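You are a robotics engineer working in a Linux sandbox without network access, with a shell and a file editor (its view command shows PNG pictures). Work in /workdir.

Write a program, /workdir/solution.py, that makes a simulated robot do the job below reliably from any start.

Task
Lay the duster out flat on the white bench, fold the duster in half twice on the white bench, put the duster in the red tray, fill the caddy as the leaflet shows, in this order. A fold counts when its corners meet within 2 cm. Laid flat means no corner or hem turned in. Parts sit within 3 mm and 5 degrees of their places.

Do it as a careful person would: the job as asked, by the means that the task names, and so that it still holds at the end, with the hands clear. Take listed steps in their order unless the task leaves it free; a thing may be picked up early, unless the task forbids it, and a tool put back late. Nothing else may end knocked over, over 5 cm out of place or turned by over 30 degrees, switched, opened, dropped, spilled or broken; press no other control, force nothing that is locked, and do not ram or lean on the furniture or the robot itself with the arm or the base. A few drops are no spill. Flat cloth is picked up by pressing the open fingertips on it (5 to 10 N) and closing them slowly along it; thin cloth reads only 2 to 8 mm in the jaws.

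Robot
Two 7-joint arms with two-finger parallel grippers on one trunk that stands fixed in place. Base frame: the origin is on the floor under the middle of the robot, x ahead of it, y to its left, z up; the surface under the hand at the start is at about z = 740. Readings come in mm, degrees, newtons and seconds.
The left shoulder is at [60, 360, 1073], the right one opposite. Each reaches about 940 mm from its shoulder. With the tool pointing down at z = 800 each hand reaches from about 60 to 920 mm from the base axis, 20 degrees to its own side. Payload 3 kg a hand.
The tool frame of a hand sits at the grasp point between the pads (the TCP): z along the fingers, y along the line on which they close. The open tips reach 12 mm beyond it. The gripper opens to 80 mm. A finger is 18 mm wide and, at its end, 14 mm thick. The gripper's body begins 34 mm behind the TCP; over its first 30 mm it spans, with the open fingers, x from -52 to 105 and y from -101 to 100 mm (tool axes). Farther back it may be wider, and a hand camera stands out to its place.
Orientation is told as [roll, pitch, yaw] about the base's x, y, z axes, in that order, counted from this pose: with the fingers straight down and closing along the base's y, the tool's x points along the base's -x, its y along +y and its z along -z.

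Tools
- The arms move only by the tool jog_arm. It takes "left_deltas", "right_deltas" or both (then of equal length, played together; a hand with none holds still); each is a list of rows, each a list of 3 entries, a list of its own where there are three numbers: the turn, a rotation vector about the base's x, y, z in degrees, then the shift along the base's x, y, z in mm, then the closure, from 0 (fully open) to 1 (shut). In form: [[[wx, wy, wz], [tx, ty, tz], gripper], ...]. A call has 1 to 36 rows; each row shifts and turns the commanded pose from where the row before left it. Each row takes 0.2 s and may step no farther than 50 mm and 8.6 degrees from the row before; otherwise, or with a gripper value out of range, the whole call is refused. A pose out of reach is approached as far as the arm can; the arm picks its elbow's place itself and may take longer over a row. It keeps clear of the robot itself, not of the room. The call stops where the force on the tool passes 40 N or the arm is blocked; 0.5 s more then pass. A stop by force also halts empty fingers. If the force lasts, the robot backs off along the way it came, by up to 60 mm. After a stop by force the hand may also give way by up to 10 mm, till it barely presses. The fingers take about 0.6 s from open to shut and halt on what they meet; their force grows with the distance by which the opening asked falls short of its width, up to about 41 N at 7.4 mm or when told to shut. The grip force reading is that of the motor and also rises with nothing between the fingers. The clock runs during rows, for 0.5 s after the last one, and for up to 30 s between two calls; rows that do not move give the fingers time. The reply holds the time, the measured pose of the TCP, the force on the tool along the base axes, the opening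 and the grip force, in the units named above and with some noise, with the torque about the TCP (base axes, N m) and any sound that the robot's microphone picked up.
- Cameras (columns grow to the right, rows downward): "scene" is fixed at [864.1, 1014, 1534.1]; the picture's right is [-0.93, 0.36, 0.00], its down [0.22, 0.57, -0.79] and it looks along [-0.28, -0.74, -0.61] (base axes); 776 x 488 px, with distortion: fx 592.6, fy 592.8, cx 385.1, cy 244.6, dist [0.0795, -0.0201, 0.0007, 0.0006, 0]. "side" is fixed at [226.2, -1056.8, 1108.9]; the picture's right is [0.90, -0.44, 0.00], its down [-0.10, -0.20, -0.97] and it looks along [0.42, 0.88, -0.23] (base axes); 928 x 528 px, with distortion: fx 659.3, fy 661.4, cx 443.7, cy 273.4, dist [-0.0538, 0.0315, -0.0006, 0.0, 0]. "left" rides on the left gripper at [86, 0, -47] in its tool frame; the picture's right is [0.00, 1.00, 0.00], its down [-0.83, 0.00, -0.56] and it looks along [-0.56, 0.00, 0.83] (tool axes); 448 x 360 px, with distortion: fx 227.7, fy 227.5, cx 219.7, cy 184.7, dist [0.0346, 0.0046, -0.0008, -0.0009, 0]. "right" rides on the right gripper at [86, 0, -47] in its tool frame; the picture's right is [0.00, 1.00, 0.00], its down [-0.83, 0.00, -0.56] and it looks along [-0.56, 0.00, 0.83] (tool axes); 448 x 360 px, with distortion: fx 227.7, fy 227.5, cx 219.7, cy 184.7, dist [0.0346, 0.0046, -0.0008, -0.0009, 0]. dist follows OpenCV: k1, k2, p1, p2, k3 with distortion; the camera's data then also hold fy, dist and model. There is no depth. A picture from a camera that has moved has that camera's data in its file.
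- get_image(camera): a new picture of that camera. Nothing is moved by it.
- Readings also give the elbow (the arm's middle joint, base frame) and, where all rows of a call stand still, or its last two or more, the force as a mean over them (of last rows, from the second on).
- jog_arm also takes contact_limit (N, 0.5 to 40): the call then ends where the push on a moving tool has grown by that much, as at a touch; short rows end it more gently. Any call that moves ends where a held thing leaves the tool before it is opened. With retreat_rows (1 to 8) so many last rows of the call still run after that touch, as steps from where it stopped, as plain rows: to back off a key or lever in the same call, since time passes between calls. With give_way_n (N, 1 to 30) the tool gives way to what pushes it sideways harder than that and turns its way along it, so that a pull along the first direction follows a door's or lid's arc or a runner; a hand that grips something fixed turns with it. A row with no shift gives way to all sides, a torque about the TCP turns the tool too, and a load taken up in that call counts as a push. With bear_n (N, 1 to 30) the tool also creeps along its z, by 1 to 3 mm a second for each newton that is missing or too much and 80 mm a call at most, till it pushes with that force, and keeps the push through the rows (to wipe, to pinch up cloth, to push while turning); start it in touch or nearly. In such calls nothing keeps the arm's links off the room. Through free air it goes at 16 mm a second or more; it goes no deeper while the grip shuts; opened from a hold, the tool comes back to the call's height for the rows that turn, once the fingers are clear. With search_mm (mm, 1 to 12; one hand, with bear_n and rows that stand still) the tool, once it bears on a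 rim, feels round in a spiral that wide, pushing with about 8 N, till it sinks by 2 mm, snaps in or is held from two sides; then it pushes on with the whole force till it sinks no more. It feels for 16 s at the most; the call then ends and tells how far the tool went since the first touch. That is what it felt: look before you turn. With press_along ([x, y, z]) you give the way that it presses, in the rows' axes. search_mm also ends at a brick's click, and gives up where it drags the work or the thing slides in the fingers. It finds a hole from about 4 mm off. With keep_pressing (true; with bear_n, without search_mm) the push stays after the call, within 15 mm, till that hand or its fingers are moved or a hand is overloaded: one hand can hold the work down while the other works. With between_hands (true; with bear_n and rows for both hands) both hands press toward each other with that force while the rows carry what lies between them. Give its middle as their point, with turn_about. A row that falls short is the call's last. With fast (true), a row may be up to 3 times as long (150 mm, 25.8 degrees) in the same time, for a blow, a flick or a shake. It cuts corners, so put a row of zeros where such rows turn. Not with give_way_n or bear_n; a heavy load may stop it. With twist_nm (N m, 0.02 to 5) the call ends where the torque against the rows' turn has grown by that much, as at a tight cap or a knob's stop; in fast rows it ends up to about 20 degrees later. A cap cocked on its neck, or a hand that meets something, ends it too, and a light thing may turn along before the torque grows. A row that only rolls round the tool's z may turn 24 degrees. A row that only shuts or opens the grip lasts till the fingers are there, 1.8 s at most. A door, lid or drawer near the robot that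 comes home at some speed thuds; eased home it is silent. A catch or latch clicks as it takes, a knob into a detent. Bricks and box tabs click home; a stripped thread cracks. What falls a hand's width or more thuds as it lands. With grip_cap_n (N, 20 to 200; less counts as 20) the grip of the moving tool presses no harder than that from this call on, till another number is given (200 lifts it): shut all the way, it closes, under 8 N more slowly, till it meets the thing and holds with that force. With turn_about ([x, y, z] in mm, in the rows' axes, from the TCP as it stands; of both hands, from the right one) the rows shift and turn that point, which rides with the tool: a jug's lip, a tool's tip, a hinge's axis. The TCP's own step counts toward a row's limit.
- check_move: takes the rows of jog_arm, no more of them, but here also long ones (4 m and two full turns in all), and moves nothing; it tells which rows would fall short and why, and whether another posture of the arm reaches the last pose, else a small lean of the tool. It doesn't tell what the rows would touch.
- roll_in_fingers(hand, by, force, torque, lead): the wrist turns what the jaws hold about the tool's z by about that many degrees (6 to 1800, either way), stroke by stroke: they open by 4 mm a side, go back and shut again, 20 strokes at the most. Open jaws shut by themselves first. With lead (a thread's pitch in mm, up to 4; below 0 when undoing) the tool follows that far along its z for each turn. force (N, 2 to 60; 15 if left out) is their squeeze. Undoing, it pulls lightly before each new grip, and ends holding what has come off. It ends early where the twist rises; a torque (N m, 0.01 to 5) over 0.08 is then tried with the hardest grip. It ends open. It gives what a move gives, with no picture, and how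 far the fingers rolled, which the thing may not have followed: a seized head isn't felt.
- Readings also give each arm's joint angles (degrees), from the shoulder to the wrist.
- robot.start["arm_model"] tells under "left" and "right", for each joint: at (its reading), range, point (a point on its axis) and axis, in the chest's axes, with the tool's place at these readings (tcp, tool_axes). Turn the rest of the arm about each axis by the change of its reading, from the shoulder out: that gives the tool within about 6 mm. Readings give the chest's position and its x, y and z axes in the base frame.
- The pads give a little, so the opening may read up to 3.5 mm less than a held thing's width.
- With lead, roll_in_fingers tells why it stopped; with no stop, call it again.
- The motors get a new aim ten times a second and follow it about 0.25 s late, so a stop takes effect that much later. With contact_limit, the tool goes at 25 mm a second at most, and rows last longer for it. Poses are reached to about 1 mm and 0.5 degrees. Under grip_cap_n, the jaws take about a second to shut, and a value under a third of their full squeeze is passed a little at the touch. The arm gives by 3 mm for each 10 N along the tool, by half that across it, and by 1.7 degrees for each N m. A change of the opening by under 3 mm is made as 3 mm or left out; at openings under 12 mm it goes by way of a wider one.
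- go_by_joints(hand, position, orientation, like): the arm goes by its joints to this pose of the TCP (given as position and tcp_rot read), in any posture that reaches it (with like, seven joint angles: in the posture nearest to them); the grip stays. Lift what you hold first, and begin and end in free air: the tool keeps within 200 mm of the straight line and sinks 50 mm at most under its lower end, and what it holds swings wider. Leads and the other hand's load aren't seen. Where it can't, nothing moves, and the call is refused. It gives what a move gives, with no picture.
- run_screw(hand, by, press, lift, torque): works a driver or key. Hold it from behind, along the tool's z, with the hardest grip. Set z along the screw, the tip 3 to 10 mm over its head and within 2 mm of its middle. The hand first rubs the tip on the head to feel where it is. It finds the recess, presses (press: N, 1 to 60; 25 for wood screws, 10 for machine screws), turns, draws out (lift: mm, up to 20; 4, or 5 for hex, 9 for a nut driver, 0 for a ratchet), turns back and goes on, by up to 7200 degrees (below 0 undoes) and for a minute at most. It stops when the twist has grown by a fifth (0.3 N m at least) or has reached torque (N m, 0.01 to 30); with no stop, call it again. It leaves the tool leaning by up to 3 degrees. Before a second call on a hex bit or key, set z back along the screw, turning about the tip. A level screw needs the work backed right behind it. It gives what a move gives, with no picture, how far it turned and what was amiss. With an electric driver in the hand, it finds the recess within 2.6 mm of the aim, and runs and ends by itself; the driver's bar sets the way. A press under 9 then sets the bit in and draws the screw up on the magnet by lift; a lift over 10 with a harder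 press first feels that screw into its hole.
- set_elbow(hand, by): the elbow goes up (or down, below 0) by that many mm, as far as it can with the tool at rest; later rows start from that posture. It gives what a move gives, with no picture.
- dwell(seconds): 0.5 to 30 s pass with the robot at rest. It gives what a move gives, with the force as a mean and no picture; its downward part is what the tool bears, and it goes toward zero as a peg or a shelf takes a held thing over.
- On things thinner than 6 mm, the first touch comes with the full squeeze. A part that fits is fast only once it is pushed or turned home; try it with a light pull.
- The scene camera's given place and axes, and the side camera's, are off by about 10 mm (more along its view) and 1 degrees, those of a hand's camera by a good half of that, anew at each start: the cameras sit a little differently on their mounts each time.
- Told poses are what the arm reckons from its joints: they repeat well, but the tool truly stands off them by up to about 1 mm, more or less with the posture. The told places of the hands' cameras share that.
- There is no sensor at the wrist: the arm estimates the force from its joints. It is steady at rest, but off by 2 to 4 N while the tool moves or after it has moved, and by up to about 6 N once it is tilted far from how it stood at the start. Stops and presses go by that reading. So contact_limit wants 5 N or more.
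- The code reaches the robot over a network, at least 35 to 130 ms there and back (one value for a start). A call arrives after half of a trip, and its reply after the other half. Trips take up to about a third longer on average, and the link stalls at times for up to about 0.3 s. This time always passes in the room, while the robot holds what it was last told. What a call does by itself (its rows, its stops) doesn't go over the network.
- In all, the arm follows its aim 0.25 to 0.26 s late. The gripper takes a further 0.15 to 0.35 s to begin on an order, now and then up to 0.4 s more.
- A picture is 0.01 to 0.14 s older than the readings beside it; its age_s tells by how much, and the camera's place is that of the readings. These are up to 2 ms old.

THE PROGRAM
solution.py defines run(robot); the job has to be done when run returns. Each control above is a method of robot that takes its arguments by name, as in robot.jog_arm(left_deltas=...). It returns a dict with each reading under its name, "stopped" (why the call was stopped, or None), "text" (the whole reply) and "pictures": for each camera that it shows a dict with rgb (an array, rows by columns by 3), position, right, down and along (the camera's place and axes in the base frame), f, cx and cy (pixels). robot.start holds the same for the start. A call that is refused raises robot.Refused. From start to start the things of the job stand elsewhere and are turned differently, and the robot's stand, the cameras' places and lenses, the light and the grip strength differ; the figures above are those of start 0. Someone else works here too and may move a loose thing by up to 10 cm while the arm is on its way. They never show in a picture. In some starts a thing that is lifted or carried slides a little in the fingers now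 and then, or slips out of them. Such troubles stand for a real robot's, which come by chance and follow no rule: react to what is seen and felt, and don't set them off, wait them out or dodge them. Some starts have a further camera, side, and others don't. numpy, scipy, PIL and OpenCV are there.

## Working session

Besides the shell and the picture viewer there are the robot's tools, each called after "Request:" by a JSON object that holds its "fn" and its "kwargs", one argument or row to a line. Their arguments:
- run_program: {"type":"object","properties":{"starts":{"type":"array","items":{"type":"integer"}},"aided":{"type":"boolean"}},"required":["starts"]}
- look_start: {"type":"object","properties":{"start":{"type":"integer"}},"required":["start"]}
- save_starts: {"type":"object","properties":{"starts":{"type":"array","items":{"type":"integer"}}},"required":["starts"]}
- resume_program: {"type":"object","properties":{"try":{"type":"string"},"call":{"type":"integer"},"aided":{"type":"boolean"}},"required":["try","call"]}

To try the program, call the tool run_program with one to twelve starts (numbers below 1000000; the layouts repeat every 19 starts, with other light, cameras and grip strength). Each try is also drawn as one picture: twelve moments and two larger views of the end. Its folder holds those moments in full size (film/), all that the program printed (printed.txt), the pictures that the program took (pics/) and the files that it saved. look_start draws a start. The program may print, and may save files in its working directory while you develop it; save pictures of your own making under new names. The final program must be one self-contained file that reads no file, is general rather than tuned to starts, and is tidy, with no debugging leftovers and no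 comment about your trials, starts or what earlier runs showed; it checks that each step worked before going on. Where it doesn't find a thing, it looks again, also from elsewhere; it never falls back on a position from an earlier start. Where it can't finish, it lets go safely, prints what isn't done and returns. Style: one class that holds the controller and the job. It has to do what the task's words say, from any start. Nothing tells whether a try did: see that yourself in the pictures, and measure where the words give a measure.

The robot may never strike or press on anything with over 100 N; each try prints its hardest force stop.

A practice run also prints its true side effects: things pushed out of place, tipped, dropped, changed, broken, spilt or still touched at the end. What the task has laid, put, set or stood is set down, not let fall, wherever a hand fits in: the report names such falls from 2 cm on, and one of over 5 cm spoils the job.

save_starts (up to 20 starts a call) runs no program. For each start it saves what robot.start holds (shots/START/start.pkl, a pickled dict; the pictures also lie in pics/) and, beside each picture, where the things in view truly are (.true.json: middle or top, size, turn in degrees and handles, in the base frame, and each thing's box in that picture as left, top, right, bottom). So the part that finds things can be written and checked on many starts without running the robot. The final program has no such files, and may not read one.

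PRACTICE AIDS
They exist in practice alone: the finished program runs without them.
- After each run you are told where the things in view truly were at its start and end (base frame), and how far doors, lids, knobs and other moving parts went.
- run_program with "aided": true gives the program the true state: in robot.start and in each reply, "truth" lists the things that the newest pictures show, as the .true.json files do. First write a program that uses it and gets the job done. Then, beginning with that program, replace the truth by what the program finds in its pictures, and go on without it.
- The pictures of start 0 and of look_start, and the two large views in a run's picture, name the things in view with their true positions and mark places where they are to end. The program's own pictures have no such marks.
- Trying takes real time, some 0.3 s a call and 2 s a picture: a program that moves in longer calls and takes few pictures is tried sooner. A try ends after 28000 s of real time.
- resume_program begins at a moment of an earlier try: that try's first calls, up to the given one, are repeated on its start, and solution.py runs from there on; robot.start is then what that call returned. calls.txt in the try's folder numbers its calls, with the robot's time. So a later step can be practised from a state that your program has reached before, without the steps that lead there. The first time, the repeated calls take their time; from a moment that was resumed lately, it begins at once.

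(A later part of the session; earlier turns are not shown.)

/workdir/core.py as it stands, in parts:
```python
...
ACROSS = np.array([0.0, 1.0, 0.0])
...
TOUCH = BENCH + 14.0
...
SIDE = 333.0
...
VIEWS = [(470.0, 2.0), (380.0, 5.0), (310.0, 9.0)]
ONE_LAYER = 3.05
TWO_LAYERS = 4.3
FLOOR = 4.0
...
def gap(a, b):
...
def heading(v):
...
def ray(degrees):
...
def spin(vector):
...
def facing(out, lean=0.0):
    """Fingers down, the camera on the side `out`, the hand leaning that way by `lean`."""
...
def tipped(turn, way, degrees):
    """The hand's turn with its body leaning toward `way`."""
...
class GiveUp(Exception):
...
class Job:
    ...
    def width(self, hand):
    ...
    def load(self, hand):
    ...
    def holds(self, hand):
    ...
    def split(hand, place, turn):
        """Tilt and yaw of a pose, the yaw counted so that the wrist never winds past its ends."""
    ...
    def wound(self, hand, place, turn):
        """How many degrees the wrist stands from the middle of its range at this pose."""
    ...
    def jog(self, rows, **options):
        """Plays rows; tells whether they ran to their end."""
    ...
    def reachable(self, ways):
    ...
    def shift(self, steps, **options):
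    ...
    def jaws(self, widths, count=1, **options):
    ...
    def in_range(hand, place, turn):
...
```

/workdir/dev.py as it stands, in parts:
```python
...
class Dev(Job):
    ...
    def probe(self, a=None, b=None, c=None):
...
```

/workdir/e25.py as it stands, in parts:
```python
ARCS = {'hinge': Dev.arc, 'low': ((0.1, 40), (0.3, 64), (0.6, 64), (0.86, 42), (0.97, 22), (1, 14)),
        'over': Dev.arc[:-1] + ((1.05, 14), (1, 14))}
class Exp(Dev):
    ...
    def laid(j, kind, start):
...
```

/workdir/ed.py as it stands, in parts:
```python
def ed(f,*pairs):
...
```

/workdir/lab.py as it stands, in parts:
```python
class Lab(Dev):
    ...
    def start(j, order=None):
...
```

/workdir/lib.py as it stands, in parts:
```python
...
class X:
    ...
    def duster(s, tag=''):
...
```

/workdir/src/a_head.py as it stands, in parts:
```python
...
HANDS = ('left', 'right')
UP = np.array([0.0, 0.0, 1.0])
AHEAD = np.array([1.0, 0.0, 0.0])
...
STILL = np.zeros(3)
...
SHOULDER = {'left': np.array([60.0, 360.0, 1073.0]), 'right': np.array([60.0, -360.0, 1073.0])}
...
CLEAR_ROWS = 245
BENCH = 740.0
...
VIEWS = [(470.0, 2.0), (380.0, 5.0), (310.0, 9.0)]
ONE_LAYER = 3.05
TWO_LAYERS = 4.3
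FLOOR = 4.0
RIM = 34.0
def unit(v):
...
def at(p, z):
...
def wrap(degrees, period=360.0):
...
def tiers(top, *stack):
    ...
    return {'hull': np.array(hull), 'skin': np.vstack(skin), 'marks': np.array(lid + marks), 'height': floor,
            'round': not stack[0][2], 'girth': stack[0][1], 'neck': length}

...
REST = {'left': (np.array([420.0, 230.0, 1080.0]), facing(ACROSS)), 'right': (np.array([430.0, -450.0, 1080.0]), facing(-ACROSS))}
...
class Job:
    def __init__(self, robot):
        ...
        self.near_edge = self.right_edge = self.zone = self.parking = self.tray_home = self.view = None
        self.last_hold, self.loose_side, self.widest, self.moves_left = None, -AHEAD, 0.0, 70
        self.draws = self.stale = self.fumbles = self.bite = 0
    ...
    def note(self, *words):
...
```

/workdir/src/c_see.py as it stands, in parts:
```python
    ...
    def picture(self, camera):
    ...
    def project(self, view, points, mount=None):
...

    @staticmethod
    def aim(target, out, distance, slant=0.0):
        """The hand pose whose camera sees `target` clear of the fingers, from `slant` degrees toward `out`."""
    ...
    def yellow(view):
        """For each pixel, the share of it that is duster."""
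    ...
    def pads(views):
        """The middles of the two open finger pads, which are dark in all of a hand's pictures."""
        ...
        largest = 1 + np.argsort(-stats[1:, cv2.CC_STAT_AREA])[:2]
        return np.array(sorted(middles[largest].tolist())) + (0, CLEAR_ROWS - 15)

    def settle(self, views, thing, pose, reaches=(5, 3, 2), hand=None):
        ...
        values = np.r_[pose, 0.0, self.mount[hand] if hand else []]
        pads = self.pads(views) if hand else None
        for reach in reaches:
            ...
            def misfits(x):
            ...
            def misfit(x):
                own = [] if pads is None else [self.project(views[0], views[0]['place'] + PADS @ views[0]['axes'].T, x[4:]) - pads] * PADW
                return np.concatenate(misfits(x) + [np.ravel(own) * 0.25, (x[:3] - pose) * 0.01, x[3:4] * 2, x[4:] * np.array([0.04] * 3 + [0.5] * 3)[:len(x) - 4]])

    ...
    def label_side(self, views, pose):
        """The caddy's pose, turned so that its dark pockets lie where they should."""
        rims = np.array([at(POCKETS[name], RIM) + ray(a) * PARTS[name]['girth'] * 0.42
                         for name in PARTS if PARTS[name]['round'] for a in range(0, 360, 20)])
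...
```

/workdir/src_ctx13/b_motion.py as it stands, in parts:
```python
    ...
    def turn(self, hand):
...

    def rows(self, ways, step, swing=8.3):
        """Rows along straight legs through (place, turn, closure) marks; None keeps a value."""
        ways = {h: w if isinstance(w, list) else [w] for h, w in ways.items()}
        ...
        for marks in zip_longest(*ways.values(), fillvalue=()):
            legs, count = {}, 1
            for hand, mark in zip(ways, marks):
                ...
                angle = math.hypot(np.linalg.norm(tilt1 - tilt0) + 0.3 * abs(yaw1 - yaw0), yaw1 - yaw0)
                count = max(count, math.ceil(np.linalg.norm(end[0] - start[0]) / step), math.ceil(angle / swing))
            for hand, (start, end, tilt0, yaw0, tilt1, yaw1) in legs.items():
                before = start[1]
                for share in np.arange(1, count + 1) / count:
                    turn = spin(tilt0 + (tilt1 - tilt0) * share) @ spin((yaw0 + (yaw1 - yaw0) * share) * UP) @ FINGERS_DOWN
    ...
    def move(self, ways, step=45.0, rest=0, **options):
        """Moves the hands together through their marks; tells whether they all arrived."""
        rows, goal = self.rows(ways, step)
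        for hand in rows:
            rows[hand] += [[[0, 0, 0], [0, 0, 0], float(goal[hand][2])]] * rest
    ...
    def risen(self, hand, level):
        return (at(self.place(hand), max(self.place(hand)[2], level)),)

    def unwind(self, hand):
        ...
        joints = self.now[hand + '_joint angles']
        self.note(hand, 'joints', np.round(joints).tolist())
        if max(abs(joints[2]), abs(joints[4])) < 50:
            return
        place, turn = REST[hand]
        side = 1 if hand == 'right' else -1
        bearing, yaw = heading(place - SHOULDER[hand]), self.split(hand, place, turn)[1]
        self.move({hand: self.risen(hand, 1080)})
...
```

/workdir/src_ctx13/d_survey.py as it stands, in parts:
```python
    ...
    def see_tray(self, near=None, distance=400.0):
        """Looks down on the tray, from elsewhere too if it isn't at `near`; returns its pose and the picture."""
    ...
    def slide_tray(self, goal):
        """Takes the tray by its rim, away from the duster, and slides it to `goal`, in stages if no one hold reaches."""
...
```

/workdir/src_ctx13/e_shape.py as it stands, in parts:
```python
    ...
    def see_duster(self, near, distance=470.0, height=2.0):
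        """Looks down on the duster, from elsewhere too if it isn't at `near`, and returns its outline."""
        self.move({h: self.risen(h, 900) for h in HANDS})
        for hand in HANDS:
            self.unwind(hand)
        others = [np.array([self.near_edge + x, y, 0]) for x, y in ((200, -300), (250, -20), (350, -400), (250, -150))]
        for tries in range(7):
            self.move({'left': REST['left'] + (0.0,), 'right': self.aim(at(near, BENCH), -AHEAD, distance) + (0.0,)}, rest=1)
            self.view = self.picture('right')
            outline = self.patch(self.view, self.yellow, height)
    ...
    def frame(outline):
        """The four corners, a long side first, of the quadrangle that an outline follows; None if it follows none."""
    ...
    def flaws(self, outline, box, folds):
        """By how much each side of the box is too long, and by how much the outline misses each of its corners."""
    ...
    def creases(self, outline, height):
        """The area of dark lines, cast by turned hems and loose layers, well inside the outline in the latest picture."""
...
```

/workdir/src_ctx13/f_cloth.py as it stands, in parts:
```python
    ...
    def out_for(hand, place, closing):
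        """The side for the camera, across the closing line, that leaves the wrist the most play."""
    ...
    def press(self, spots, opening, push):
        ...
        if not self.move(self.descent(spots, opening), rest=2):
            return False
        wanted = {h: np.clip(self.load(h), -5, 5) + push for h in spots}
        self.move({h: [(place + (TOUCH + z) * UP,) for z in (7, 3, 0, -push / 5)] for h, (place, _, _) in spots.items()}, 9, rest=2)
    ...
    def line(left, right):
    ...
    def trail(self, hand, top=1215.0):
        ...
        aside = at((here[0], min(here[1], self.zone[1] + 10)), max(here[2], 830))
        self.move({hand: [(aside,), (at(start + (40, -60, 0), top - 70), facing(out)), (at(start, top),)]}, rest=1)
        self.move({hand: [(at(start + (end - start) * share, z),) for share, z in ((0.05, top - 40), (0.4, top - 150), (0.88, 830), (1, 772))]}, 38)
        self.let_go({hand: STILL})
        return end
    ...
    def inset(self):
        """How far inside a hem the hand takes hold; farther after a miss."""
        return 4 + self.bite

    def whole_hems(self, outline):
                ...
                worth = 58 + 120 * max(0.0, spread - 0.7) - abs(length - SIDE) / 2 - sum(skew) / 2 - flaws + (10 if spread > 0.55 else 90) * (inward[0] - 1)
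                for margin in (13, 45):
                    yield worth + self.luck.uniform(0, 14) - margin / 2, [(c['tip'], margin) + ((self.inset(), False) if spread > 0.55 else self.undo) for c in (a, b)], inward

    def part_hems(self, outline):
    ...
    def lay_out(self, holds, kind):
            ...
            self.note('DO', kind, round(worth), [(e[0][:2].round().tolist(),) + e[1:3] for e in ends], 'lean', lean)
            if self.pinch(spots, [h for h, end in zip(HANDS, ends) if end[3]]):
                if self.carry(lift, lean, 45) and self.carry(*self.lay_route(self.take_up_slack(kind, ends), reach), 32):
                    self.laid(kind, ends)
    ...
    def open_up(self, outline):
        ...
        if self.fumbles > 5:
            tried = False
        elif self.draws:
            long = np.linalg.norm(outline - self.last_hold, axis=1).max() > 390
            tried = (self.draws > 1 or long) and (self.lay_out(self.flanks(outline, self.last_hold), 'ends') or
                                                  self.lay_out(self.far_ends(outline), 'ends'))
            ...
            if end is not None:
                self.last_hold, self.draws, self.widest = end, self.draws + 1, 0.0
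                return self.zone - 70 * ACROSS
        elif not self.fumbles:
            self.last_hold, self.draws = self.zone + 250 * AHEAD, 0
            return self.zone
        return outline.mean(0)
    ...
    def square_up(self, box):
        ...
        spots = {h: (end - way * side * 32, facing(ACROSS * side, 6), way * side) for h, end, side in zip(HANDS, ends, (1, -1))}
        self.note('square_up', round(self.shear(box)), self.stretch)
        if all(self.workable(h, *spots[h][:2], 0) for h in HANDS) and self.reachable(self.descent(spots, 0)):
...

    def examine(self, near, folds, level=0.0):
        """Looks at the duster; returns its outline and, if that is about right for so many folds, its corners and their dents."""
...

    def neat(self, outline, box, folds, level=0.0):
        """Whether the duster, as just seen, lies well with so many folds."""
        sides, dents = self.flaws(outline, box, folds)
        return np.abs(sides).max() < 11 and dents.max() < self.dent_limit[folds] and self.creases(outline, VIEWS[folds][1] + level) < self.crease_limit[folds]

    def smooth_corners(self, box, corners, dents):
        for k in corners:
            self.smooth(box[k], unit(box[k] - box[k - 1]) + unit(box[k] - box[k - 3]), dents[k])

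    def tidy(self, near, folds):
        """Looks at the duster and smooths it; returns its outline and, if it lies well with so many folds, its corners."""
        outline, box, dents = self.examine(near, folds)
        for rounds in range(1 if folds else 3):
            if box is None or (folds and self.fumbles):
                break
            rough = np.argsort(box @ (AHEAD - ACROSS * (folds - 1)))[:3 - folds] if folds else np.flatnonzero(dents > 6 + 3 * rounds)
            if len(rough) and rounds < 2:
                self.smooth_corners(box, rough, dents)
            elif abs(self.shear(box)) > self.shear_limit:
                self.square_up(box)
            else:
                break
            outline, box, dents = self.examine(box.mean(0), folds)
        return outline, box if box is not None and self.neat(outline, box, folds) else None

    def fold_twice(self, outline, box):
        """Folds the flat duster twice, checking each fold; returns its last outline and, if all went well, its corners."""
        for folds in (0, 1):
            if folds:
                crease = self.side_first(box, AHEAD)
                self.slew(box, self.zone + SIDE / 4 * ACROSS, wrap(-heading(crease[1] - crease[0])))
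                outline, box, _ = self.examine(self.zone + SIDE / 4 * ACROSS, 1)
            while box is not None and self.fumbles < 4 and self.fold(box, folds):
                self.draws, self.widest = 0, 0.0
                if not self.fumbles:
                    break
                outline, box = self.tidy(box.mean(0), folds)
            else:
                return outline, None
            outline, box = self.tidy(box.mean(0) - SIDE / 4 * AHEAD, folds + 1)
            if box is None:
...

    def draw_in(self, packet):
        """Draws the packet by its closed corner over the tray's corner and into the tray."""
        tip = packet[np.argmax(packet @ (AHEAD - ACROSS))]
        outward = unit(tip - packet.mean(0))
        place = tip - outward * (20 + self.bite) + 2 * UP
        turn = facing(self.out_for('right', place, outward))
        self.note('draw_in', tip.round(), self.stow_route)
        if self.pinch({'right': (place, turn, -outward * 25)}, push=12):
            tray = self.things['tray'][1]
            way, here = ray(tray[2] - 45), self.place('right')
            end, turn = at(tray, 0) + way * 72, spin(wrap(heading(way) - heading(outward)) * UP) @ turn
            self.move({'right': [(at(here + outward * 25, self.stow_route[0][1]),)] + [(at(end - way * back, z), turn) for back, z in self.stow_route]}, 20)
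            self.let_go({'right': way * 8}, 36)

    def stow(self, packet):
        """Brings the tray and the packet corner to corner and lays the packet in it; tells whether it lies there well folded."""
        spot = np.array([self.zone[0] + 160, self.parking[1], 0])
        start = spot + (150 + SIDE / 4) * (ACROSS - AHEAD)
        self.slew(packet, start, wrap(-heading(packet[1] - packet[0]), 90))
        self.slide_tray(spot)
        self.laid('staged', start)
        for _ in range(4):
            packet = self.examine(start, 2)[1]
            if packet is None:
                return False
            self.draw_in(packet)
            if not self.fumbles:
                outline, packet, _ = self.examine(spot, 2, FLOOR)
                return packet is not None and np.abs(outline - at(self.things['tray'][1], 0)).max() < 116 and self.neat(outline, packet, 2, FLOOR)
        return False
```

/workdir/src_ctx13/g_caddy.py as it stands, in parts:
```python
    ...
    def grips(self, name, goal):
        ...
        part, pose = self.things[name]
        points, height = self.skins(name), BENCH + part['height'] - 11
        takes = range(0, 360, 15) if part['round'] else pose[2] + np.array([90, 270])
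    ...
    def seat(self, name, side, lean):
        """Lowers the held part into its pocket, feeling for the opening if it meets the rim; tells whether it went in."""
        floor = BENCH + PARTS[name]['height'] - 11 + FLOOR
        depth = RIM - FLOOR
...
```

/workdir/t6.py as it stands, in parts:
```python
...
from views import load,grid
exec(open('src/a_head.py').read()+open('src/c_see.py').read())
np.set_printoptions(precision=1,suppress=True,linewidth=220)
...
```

```bash
cd /workdir; python3 - <<'E'
from ed import ed
ed('c_see.py', ''' - pads] * PADW
                return np.concatenate(misfits(x) + [np.ravel(own) * 0.25, ''', ''' - pads] * 30
                return np.concatenate(misfits(x) + [np.ravel(own) / 4, ''',
"own = [] if pads is None else [", "own = [] if len(pads) < 2 else [",
"pads = self.pads(views) if hand else None", "pads = self.pads(views) if hand else []",
"return np.array(sorted(middles[largest].tolist())) + (0, CLEAR_ROWS - 15)", "return sorted((middles[largest] + (0, CLEAR_ROWS - 15)).tolist())",
'''        """The caddy's pose, turned so that its dark pockets lie where they should."""
''', '''        """The caddy's pose, turned about as when last seen or, at first, so that its dark empty pockets lie where they should."""
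        if 'caddy' in self.things:
            return pose + (0, 0, 180 * (abs(wrap(pose[2] - self.things['caddy'][1][2])) > 90))
''')
ed('a_head.py', "ONE_LAYER = 3.05\nTWO_LAYERS = 4.3\n", "ONE_LAYER = 2.78\nTWO_LAYERS = 3.0\nARCS = [((0.1, 40), (0.3, 64), (0.6, 64), (0.86, 42), (0.97, 22), (1, 14)),\n        ((0.12, 55), (0.32, 102), (0.5, 116), (0.68, 102), (0.86, 58), (0.97, 26), (1, 14))]\n",
"'round': not stack[0][2], 'girth': stack[0][1], 'neck': length}", "'round': not stack[0][2], 'girth': stack[0][1], 'neck': length, 'hold': floor - (7 if stack[0][1] - length > 10 else 11)}",
"self.last_hold, self.loose_side, self.widest, self.moves_left = None, -AHEAD, 0.0, 70", "self.last_hold, self.open_side, self.widest, self.moves_left = None, None, 0.0, 120")
ed('b_motion.py', '''    def rows(self, ways, step, swing=8.3):
        """Rows along straight legs through (place, turn, closure) marks; None keeps a value."""''', '''    def rows(self, ways, step, swing=8.3, brisk=False):
        """Rows along straight legs through (place, turn, closure) marks; None keeps a value. Brisk rows are twice as long where high up."""''',
"legs, count = {}, 1", "legs, count = {}, 0",
'''                count = max(count, math.ceil(np.linalg.norm(end[0] - start[0]) / step), math.ceil(angle / swing))
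''', '''                size = max(np.linalg.norm(end[0] - start[0]) / step, angle / swing, abs(end[2] - start[2]))
                count = max(count, math.ceil(size / (1 + (brisk and min(start[0][2], end[0][2]) > 870)) - 0.004))
''',
'''for share in np.arange(1, count + 1) / count:''', '''for share in np.linspace(0, 1, count + 1)[1:]:''',
'''        rows, goal = self.rows(ways, step)
''', '''        rows, goal = self.rows(ways, step, brisk='fast' in options)
''',
'''        return (at(self.place(hand), max(self.place(hand)[2], level)),)
''', '''        """The mark over the hand at this level or higher; on the way up, an arm that is folded tight opens a little."""
        place = self.place(hand)
        out = at(place - 207 * self.turn(hand)[:, 2] - SHOULDER[hand], 0)
        return (place if place[2] > level - 3 else at(place, level) + unit(out) * max(0.0, 278 - np.linalg.norm(out)),)
''',
"if max(abs(joints[2]), abs(joints[4])) < 50:", "if max(abs(joints[2]), abs(joints[4])) < 50 and joints[3] < 172:",
"        self.note(hand, 'joints', np.round(joints).tolist())\n", "",
"        side = 1 if hand == 'right' else -1\n", "        self.note(hand, 'joints', np.round(joints).tolist())\n        side = 1 if hand == 'right' else -1\n")
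ed('e_shape.py', '''        self.move({h: self.risen(h, 900) for h in HANDS})
        for hand in HANDS:
''', '''        for hand in HANDS:
''',
'''            self.move({'left': REST['left'] + (0.0,), 'right': self.aim(at(near, BENCH), -AHEAD, distance) + (0.0,)}, rest=1)
''', '''            poses = {'left': REST['left'], 'right': self.aim(at(near, BENCH), -AHEAD, distance)}
            self.move({h: [self.risen(h, 900), poses[h] + (0.0,)] for h in HANDS}, rest=1, fast=True)
''',
'''    @staticmethod
    def spread(outline):''', '''    def close_up(self, hand, point, along, inward):
        """The spots, counted along and inward from a point, at which the hand's own camera sees the duster."""
        view, marks = self.picture(hand), np.arange(-24, 30, 0.5)
        grid = np.stack(np.meshgrid(marks, marks), -1)
        pixels = self.project(view, at(point, BENCH + 1) + grid @ np.array([along, inward])).astype(np.float32)
        return grid[cv2.remap(self.yellow(view), pixels, None, cv2.INTER_LINEAR) > 0.5]

    def hem_offset(self, hand, point, inward):
        """How far inward of `point` the duster's edge lies under the hovering hand; None if it isn't there."""
        spots = self.close_up(hand, point, np.cross(UP, inward), inward)
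        offset = np.median([spots[spots[:, 0] == along, 1].min(initial=30) for along in range(-6, 7)])
        return offset if abs(offset) < 22 else None

    def corner_near(self, hand, point, along, inward):
        """The tip of the corner that lies about at `point`, or that point if none shows there."""
        spots = self.close_up(hand, point, along, inward)
        tip = spots[np.argmin(spots.sum(1))] if len(spots) else STILL[:2]
        return point + tip @ np.array([along, inward]) * (np.abs(tip).max() < 23)

    @staticmethod
    def spread(outline):''')
s=open('src/g_caddy.py').read()
s=s.replace("part['height'] - 11","part['hold']").replace("PARTS[name]['height'] - 11","PARTS[name]['hold']")
open('src/g_caddy.py','w').write(s)
E
grep -n "hold'\]" src/g_caddy.py | cut -c1-150; cat ed.py
```

```text
38:        points, height = self.skins(name), BENCH + part['hold']
98:        height, opening = BENCH + part['hold'], part['neck'] + 22
118:        floor = BENCH + PARTS[name]['hold'] + FLOOR
148:        pose, hold = self.things[name][1], PARTS[name]['hold']
167:        hold = PARTS[name]['hold']
def ed(f,*pairs):
    f='/workdir/src/'+f if not f.startswith('/') else f
    s=open(f).read()
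    for a,b in zip(pairs[::2],pairs[1::2]):
        assert s.count(a)==1,(s.count(a),a)
        s=s.replace(a,b)
    open(f,'w').write(s)
```

```bash
cd /workdir; python3 - <<'E'
from ed import ed
ed('e_shape.py', '''under the hovering hand; None if it isn't there."""''', '''under the hovering hand."""''',
'''        offset = np.median([spots[spots[:, 0] == along, 1].min(initial=30) for along in range(-6, 7)])
        return offset if abs(offset) < 22 else None
''', '''        return np.median([spots[spots[:, 0] == along, 1].min(initial=30) for along in range(-6, 7)])
''')
s=open('src/f_cloth.py').read()
def between(a,b,new):
    global s
    i=s.index(a); k=s.index(b,i)
    s=s[:i]+new+s[k:]
def rep(a,b):
    global s
    assert s.count(a)==1,(s.count(a),a)
    s=s.replace(a,b)
between("    @staticmethod\n    def descent(", "    @staticmethod\n    def line(", '''    @staticmethod
    def descent(spots, opening=50):
        """The ways down to just over each hand's (place, turn, drift)."""
        return {h: [(at(place + at(turn[:, 0], 0) * 25 * (len(spots) - 1), 885), turn, 1 - opening / 80), (place + (TOUCH + 24) * UP,)]
                for h, (place, turn, _) in spots.items()}

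    def press(self, spots, opening, push, insets=None):
        """Brings the fingertips down on the cloth until they bear on it; tells whether they got there.

        A hand with an inset first looks at the edge under it and comes down that far inside it."""
        if not self.move({h: [self.risen(h, 885)] + down for h, down in self.descent(spots, opening).items()}, rest=2, fast=True):
            return False
        places = {h: place for h, (place, _, _) in spots.items()}
        for hand, inset in (insets or {}).items():
            inward = unit(spots[hand][2])
            offset = self.hem_offset(hand, places[hand] - inward * inset, inward)
            self.note('hem', hand, offset, self.probe('hem', places[hand] + inward * np.clip(offset, -10, 10), inward))
            if offset > 25:
                return False
            places[hand] = places[hand] + inward * np.clip(offset, -10, 10)
        wanted = {h: np.clip(self.load(h), -5, 5) + push for h in spots}
        self.move({h: [(place + (TOUCH + z) * UP,) for z in (14, 5, 0, -push / 3)] for h, place in places.items()}, 12, rest=2)
        for _ in range(4):
            self.note('press', {h: (float(self.place(h)[2]), float(round(self.load(h) - wanted[h], 1))) for h in spots})
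            if all(abs(self.load(h) - wanted[h]) < 2.5 for h in spots):
                break
            self.shift({h: UP * np.clip(0.38 * (self.load(h) - wanted[h]), -3, 2.5) for h in spots}, rest=2)
        return True

    def pinch(self, spots, insets=None, singly=(), least=0.8, push=8, opening=50, dip=0.0):
        """Presses the open fingertips on the cloth and gathers it; each tool goes along its drift while it shuts.

        The finger that travels is lower by the angle `dip`. The hands in `singly` have to take one layer only,
        and all at least the width `least`. After a failure the next bite is made to differ."""
        self.fumbles += 1
        if not self.press({h: (place, tipped(turn, -drift, dip), drift) for h, (place, turn, drift) in spots.items()}, opening, push, insets):
            return False
        self.jog({h: [[[0, 0, 0], (drift / 6 * (k < 7)).tolist(), min(1.0, 1 - opening / 80 * (1 - k / 6))] for k in range(1, 10)]
                  for h, (_, _, drift) in spots.items()})
        if max(self.width(h) for h in spots) > 5:
            self.jaws(dict.fromkeys(spots, 0))
        self.move({h: (self.place(h) + 20 * UP, None, 1.0) for h in spots}, rest=1)
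        self.note('pinched', {h: self.width(h) for h in spots}, singly, 'dip', dip)
        thick = any(self.width(h) > ONE_LAYER for h in singly)
        if all(self.width(h) > least for h in spots) and not thick:
            self.fumbles, self.bite = 0, 0
            return True
        self.bite += 3 * (self.bite < 8)
        self.stale += thick
        self.shift({h: -12 * UP for h in spots})
        self.let_go({h: -drift for h, (_, _, drift) in spots.items()}, opening - 6)
        return False

    def smooth(self, corner, outward, depth):
        """Holds the cloth down with one finger, so far inside a corner, while the other sweeps outward over it."""
        opening = min(80.0, depth + 10)
        for veer in (0, 30, -30):
            way = ray(heading(outward) + veer)
            place = corner - way * depth
            spots = {'right': (place, tipped(facing(self.out_for('right', place, way)), way, -2), STILL)}
            if (self.workable('right', place + way * opening / 2, spots['right'][1], opening) and self.in_range('right', *spots['right'][:2]) and
                    self.reachable(self.descent(spots, 0))):
                self.note('smooth', corner.round(), round(depth), veer)
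                if self.press(spots, 0, 6):
                    step = self.turn('right')[:, 1] * np.sign(self.turn('right')[:, 1] @ way) * opening / 16
                    self.jog({'right': [[[0, 0, 0], (step * (1 < k < 10)).tolist(), 1 - opening / 80 * min(1, k / 8)] for k in range(1, 11)]})
                return

    def let_go(self, drifts, opening=44.0):
        self.jog({h: [[[0, 0, 0], (drift / 4 * (k < 5)).tolist(), 1 - opening / 80 * min(1, k / 4)] for k in range(1, 7)]
                  for h, drift in drifts.items()})

''')
rep('''        self.move({hand: [(aside,), (at(start + (40, -60, 0), top - 70), facing(out)), (at(start, top),)]}, rest=1)
        self.move({hand: [(at(start + (end - start) * share, z),) for share, z in ((0.05, top - 40), (0.4, top - 150), (0.88, 830), (1, 772))]}, 38)
''','''        self.move({hand: [(aside,), (at(start + (40, -60, 0), top - 70), facing(out)), (at(start, top),)]})
        self.move({hand: [(at(start + (end - start) * share, z),) for share, z in ((0.05, top - 40), (0.4, top - 150), (0.88, 830), (1, 772))]}, 42)
''')
rep('''        return 4 + self.bite
''','''        return 4.5 + self.bite / 2

    def top_hem(self, outline):
        """The corners of the upper layer's hem, where the duster lies folded once."""
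        box = self.frame(outline)
        if box is not None and 0.42 < self.spread(outline) < 0.62 and gap(box[0], box[1]) > SIDE - 40:
            a, b = max(box[:2], box[2:], key=lambda side: side.sum(0) @ self.open_side)
            for margin in (13, 45):
                yield 90 - margin, [(corner, margin + self.bite, 7, True) for corner in (a, b)], ray(heading(b - a) + 90)
''')
rep('''                for margin in (13, 45):
                    yield worth + self.luck.uniform(0, 14) - margin / 2, [(c['tip'], margin) + ((self.inset(), False) if spread > 0.55 else self.undo) for c in (a, b)], inward
''','''                for margin in (13, 45):
                    yield worth + self.luck.uniform(0, 14) - margin / 2, [(c['tip'], margin + self.bite, self.inset(), spread < 0.55) for c in (a, b)], inward
''')
rep('''            if self.pinch(spots, [h for h, end in zip(HANDS, ends) if end[3]]):
''','''            singly = [h for h, end in zip(HANDS, ends) if end[3]]
            if self.pinch(spots, {h: end[2] for h, end in zip(HANDS, ends) if end[2]}, singly, dip=-1 if singly else self.scoop):
''')
rep('''            tried = False
        elif self.draws:''','''            tried = False
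        elif self.open_side is not None and self.fumbles < 3 and self.lay_out(self.top_hem(outline), 'hem'):
            tried = True
        elif self.draws:''')
rep('''                self.last_hold, self.draws, self.widest = end, self.draws + 1, 0.0
''','''                self.last_hold, self.draws, self.widest, self.open_side = end, self.draws + 1, 0.0, None
''')
rep('''            self.last_hold, self.draws = self.zone + 250 * AHEAD, 0
''','''            self.last_hold, self.draws, self.open_side = self.zone + 250 * AHEAD, 0, None
''')
between("        self.note('square_up'", "    def examine(", '''        self.note('square_up', round(self.shear(box)))
        if not (all(self.workable(h, *spots[h][:2], 0) for h in HANDS) and self.reachable(self.descent(spots, 0)) and self.press(spots, 0, 6)):
            return False
        return self.shift({h: out * (abs(self.shear(box)) / 5 + 3.8) for h, (_, _, out) in spots.items()}, step=3, rest=1)

    def slew(self, box, goal, course, period, level=0.0):
        """Presses the open fingertips on the folded duster's middle and slides it, all layers as one, to `goal`, its first side along `course`."""
        middle, angle = box.mean(0), wrap(course - heading(box[1] - box[0]), period)
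        turn = min((facing(ray(heading(box[1] - box[0]) + a)) for a in (90, 270)),
                   key=lambda turn: max(self.wound('right', middle, turn), self.wound('right', goal, spin(angle * UP) @ turn)))
        self.note('slew', middle.round(), goal.round(), round(angle))
        if self.press({'right': (at(middle, level), turn, STILL)}, 80, 8):
            self.jog(self.rows({'right': (at(goal, self.place('right')[2]), spin(angle * UP) @ turn)}, 10, 7)[0])

    @staticmethod
    def arc(start, goal, turn, folds):
        """The marks along which a hand takes its corner over, leaning the way it goes toward the end."""
        way = goal - at(start, 0)
        return [(at(start + way * share, TOUCH + rise), tipped(turn, way, 15 * max(0.0, 2 * share - 1))) for share, rise in ARCS[folds]]

    def fold_plan(self, box, folds):
        """How both hands can lay the far edge on the near one, or None."""
        far_right, far_left, near_left, near_right = self.side_first(box, AHEAD)
        inward, along = unit(near_left + near_right - far_left - far_right), unit(near_left - near_right)
        margin, inset = (13, 11) if folds else (13 + self.bite, self.inset())
        corners = {'left': (near_left, -along, -inward), 'right': (near_right, along, -inward)}
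        aims = {h: along * margin + back * (inset + 22) for h, (_, along, back) in corners.items()}
        for opening in (50, 36):
            for spots in self.hand_spots([(far_left, margin, inset), (far_right, margin, inset)], inward, (10 - 4 * folds, 6 + 4 * folds, 0, 20), opening):
                arcs = {h: self.arc(spots[h][0], corners[h][0] + aims[h], spots[h][1], folds) for h in HANDS}
                if self.unhindered(arcs) and self.reachable({h: down + arcs[h] for h, down in self.descent(spots).items()}):
                    return spots, opening, inset + 25 - opening / 2, corners, aims
        self.note('NOFOLD', folds, box[:, :2].round().tolist())
        return None

    def fold(self, folds, spots, opening, inset, corners, aims):
        """Takes the far corners over; shortly before it lays them down, each hand looks where the corner under it now lies."""
        self.note('FOLDING', folds, 'inset', inset, 'opening', opening, 'lean %.0f' % np.linalg.norm(self.split('left', *spots['left'][:2])[0]))
        if not self.pinch(spots, dict.fromkeys(HANDS, inset), least=(0.8, TWO_LAYERS)[folds], push=8 + 4 * folds, opening=opening, dip=self.dips[folds]):
            return False
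        starts = {h: self.place(h) for h in HANDS}
        self.laid('pinched', None)
        if self.move({h: self.arc(starts[h], corners[h][0] + aims[h], spots[h][1], folds)[:-2] for h in HANDS}, 22, rest=1):
            left, right = (self.corner_near(h, *corners[h]) + aims[h] for h in HANDS)
            self.note('corners', [(g - corners[h][0] - aims[h])[:2].round(1).tolist() for h, g in zip(HANDS, (left, right))], round(gap(left, right) - gap(*starts.values())))
            strain = unit(left - right) * max(0.0, gap(left, right) - gap(*starts.values()) - 1) / 2
            self.move({h: self.arc(starts[h], goal, spots[h][1], folds)[-2:] for h, goal in zip(HANDS, (left - strain, right + strain))}, 18)
        if self.place('right')[2] < TOUCH + 25 and all(self.holds(h) for h in HANDS):
            self.laid('placed', None)
            self.let_go({h: -corners[h][2] * 8 for h in HANDS}, 36)
        else:
            self.set_down()
        return True

''')
between("    def neat(", "    def draw_in(", '''    def neat(self, outline, box, folds, level=0.0):
        """Whether the duster, as just seen, lies well with so many folds; its own corners are judged the most strictly."""
        sides, dents = self.flaws(outline, box, folds)
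        own = dents[np.argsort(box @ self.open_side)[folds - 3:]] if folds else dents
        return (np.abs(sides).max() < 11 and dents.max() < 13 + level and own.max() < (13, 6, 7.5)[folds] and
                self.creases(outline, VIEWS[folds][1] + level) < (9999, 250, 200 + 50 * level)[folds])

    def smooth_corners(self, box, depths):
        for k, depth in depths.items():
            self.smooth(box[k], unit(box[k] - box[k - 1]) + unit(box[k] - box[k - 3]), depth)

    def flatten(self, near):
        """Looks at the duster and, if it lies about flat, smooths and squares it; returns its outline and, if it is flat, its corners."""
        outline, box, dents = self.examine(near, 0)
        for rounds in range(3):
            if box is None:
                return outline, None
            rough = {k: np.clip(2 * dent + 28, 48, 78) for k, dent in enumerate(dents) if dent > 6 + 3 * rounds and rounds < 2}
            self.smooth_corners(box, rough)
            if not rough and not (abs(self.shear(box)) > 7 and dents.max() < 13 and self.square_up(box)):
                break
            outline, box, dents = self.examine(box.mean(0), 0)
        return outline, box if box is not None and self.neat(outline, box, 0) else None

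    def dress(self, near, folds, way):
        """Smooths the folded duster's corners that lie toward `way`; returns its outline and, if it lies well, its corners."""
        outline, box, _ = self.examine(near, folds)
        if box is not None:
            self.smooth_corners(box, dict.fromkeys(np.argsort(box @ way)[folds - 3:], self.sweep))
            outline, box, _ = self.examine(box.mean(0), folds)
        return outline, box if box is not None and self.neat(outline, box, folds) else None

    def turn_half(self, outline, box):
        """Slides the halved duster round to where both hands can fold it again, its hems to the left; returns its outline and corners."""
        roomy = np.array([(1, -1, 0), (1, 1, 0), (-1, 1, 0), (-1, -1, 0)]) * (SIDE / 2 + 6, SIDE / 4 + 6, 0)
        goals = [self.zone + (x, SIDE / 4 + y, 0) for x in (0, -15) for y in (0, -25, 20, -50)]
        for goal in goals:
            if goal is goals[-1] or self.fold_plan(goal + roomy, 1):
                self.slew(self.side_first(box, -self.open_side), goal, 0, 360)
                self.open_side = ACROSS
                outline, box, _ = self.examine(goal, 1)
                if box is None or self.fold_plan(box, 1):
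                    break
        return outline, box

    def fold_twice(self, outline, box):
        """Folds the flat duster twice, checking each fold; returns its last outline and, if all went well, its corners."""
        for folds in (0, 1):
            for _ in range(4):
                plan = box is not None and self.fold_plan(box, folds)
                if not plan:
                    return outline, None
                self.draws, self.widest = 0, 0.0
                if self.fold(folds, *plan):
                    break
                outline, box = self.dress(box.mean(0), 1, AHEAD) if folds else self.flatten(box.mean(0))
            else:
                return outline, None
            self.open_side = folds * ACROSS - AHEAD
            outline, box = self.dress(box.mean(0) - SIDE / 4 * AHEAD, folds + 1, self.open_side)
            if box is not None and not folds:
                outline, box = self.turn_half(outline, box)
        return outline, box

    def fold_duster(self, near):
        """Works the duster open and folds it, over and over, until it lies well folded; returns its corners."""
        self.draws, self.widest, self.last_hold, self.open_side = 0, 0.0, None, None
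        while self.moves_left:
            self.moves_left -= 1
            outline, box = self.flatten(near)
            if box is not None:
                self.fumbles = self.bite = 0
                outline, box = self.fold_twice(outline, box)
                self.fumbles = self.bite = 0
            if box is not None:
                return box
            near = self.open_up(outline)
        raise GiveUp('the duster could not be laid flat and folded')

''')
between("    def draw_in(", "        return False\n" if False else "    def stow(", '''    def draw_in(self, packet):
        """Draws the packet by its closed corner over the tray's corner and into the tray; tells whether the hand took hold."""
        tip = packet[np.argmin(packet @ self.open_side)]
        outward = unit(tip - packet.mean(0))
        place = tip - outward * (20 + self.bite) + 2 * UP
        turn = facing(self.out_for('right', place, outward))
        self.note('draw_in', tip.round())
        if not self.pinch({'right': (place, turn, -outward * 25)}, push=12):
            return False
        tray = self.things['tray'][1]
        way = ray(tray[2] - 42)
        end, turn = at(tray, 0) + ray(tray[2] - 45) * 78, spin(wrap(tray[2] - 39 - heading(outward)) * UP) @ turn
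        self.move({'right': [(at(self.place('right') + outward * 25, 850),)] +
                            [(at(end - way * back, z), turn) for back, z in ((265, 850), (125, 850), (35, 798), (0, 774))]}, 20)
        self.let_go({'right': way * 8}, 36)
        return True

''')
s=s[:s.index("    def stow(")]+'''    def stow(self, packet):
        """Brings the tray and the packet corner to corner and lays the packet in it; tells whether it lies there well folded."""
        spot = np.array([self.zone[0] + 160, self.parking[1], 0])
        start = spot + (150 + SIDE / 4) * (ACROSS - AHEAD)
        self.slew(packet, start, 0, 90)
        self.slide_tray(spot)
        for _ in range(4):
            packet = self.examine(start, 2)[1]
            if packet is None or self.draw_in(packet):
                break
        for nudges in range(3):
            tray = self.see_tray()[0]
            outline, packet, _ = self.examine(tray, 2, FLOOR)
            reach = np.abs((outline - at(tray, 0)) @ spin(tray[2] * UP)).max()
            self.note('in tray', round(reach))
            if packet is None or reach > 160:
                return False
            if reach < 114 or nudges == 2:
                return reach < 123 and self.neat(outline, packet, 2, FLOOR)
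            self.slew(packet, at(tray, 0), tray[2], 90, FLOOR)
'''
open('src/f_cloth.py','w').write(s)
E
grep -n "self.move(\|self.shift(" src/d_survey.py src/h_main.py | cut -c1-170; cat t18.py | head -60
```

```text
src/d_survey.py:6:        self.move({h: [self.risen(h, 980), self.aim(at(spot, BENCH), ray(out), distance, slant) + (0.0,)]
src/d_survey.py:45:        self.move({h: self.risen(h, 1100) for h in HANDS})
src/d_survey.py:151:                if self.move({'right': down}) and self.move({'right': (place,)}, 6, contact_limit=8):
src/d_survey.py:155:                        self.move({'right': along}, 30)
src/d_survey.py:158:                self.shift({'right': 60 * UP})
src/h_main.py:15:        self.move({'right': REST['right']})
src/h_main.py:17:        self.move({'left': [self.risen('left', 950), REST['left']]})
src/h_main.py:37:                self.move({hand: (at(self.place(hand), TOUCH + 10),)}, 5, contact_limit=6)
src/h_main.py:39:            self.move({hand: self.risen(hand, 980)})
src/h_main.py:40:        self.move({h: REST[h] + (0.0,) for h in HANDS})
import pickle, sys, numpy as np, traceback, os
exec(open('solution.py').read())
from truth import truth
class Fake:
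    Refused = ValueError
    def __init__(s, st): s.start = dict(st); s.now = dict(st); s.now['stopped']=None; s.now['text']=''; s.w = 4.5
    def check_move(s, **k): return {'text': 'ok'}
    def get_image(s, **k): return {}
    def jog_arm(s, **k):
        n = dict(s.now)
        for h in HANDS:
            for w, t, g in k.get(h + '_deltas', []):
                assert np.linalg.norm(t) <= 50.01 and np.linalg.norm(w) <= 8.61 and 0 <= g <= 1, (w, t, g)
                n[h+'_position'] = (np.array(n[h+'_position']) + t).tolist()
                R = spin(w) @ Rotation.from_euler('xyz', n[h+'_tcp_rot'], degrees=True).as_matrix()
                n[h+'_tcp_rot'] = Rotation.from_matrix(R).as_euler('xyz', degrees=True).tolist()
                n[h+'_grip_width'] = max(s.w, 80 * (1 - g))
        s.now = n; return n
def rect(c, w, h, sh=0): return evenly(np.array([[c[0]+w/2, c[1]-h/2+sh], [c[0]+w/2, c[1]+h/2+sh], [c[0]-w/2, c[1]+h/2-sh], [c[0]-w/2, c[1]-h/2-sh]]), 2.0)
for i in range(19):
    F = Fake(pickle.load(open('shots/%d/start.pkl' % i, 'rb'))); j = Exp(F); logs = []
    j.note = lambda *a: logs.append(a) if a else None
    j.T.update(truth(i)); B = j.T['white bench_top']['top']; j.near_edge, j.right_edge = B[0] - 340, B[1] - 590
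    j.things['tray'] = TRAY, np.array([B[0] - 150, B[1] - 325, 0]); j.things['caddy'] = CADDY, j.true('caddy')
    for k in PARTS:
        if j.true(k) is not None: j.things[k] = UPRIGHT[k], j.true(k)
    j.picture = lambda h: None; j.creases = lambda *a: 0; j.error = lambda f: 5
    def take(name, side, lean): F.w = PARTS[name]['neck']; j.jaws({'left': 0}); return True
    j.take = take; j.see_parts = lambda *a: logs.append(('LOOK',))
    def slide(g): j.things['tray'] = TRAY, np.array(g, float)
    j.slide_tray = slide
    j.plan_bench(); j.clear_zone(None); F.w = 4.5; slide(j.parking); z = j.zone
    spot = np.array([z[0] + 160, j.parking[1], 0]); start = spot + (150 + SIDE / 4) * (ACROSS - AHEAD)
    seq = [rect(z, 333, 333, 6), rect(z, 333, 333), rect(z - 83 * AHEAD, 166, 333), rect(z - 83 * AHEAD, 166, 333), rect(z + 83 * ACROSS, 333, 166)] + [rect(z + (-83, 83, 0), 166, 166)] * 2 + [rect(start, 166, 166), rect(spot, 166, 166)]
    j.see_duster = lambda *a: seq.pop(0)
    try:
        ok = j.stow(j.fold_duster(z)); slide(j.parking); F.w = 2.0; j.open_up(rect(z - 83 * AHEAD, 166, 333))
    except Exception: traceback.print_exc(); ok = None
    print(i, z.round(), ok, [(a[1], a[2][:2].tolist()) for a in logs if a[0] == 'ASIDE'], [(a[0], a[1], a[7], a[8]) if a[0] == 'FOLDING' else a[:4] if a[0] == 'DO' and i < 2 else a[0] for a in logs if a[0] in ('DO', 'FOLDING', 'square_up', 'draw_out', 'LOOK')])
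```

```bash
cd /workdir; ls; cat mk.sh; wc -l src/*; cat ed.py
```

```text
__pycache__
cal.py
core.py
core_old.py
cv.py
dev.py
e1.py
e10.py
e11.py
e12.py
e13.py
e14.py
e15.py
e16.py
e17.py
e18.py
e19.py
e2.py
e20.py
e21.py
e22.py
e23.py
e24.py
e25.py
e3.py
e4.py
e5.py
e6.py
e7.py
e8.py
e9.py
ed.py
f1.py
f2.py
folds.py
g1.py
g10.py
g2.py
g3.py
g4.py
g5.py
g6.py
g7.py
g8.py
g9.py
grip.py
h1.py
h2.py
h3.py
h4.py
h5.py
h6.py
h7.py
h8.py
hk.py
hooks.py
hs.py
k.sh
kink.py
lab.py
last.sh
lib.py
mk.sh
mkl.sh
mont.py
mounts.py
mounts_dev.py
pics
pin.py
pk.py
runs
seq.py
seq2.py
seq3.py
setup.py
shots
show.sh
solution.py
src
src_ctx12
src_ctx13
src_ctx5
src_ctx6
src_ctx7
src_ctx8
src_ctx9
st.tpl
start0
sv.py
t1.py
t10.py
t11.py
t12.py
t13.py
t14.py
t15.py
t16.py
t17.py
t18.py
t2.py
t3.py
t4.py
t5.py
t6.py
t7.py
t8.py
t9.py
tong.py
top.py
truth.py
v
views.py
wr.py
zoom.py
#!/bin/sh
cat src/[a-h]_*.py > core.py; cat core.py mounts_dev.py dev.py "$1" > solution.py; python3 -m py_compile solution.py
  200 src/a_head.py
  136 src/b_motion.py
  212 src/c_see.py
  160 src/d_survey.py
  115 src/e_shape.py
  508 src/f_cloth.py
  238 src/g_caddy.py
   56 src/h_main.py
 1625 total
def ed(f,*pairs):
    f='/workdir/src/'+f if not f.startswith('/') else f
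    s=open(f).read()
    for a,b in zip(pairs[::2],pairs[1::2]):
        assert s.count(a)==1,(s.count(a),a)
        s=s.replace(a,b)
    open(f,'w').write(s)
```

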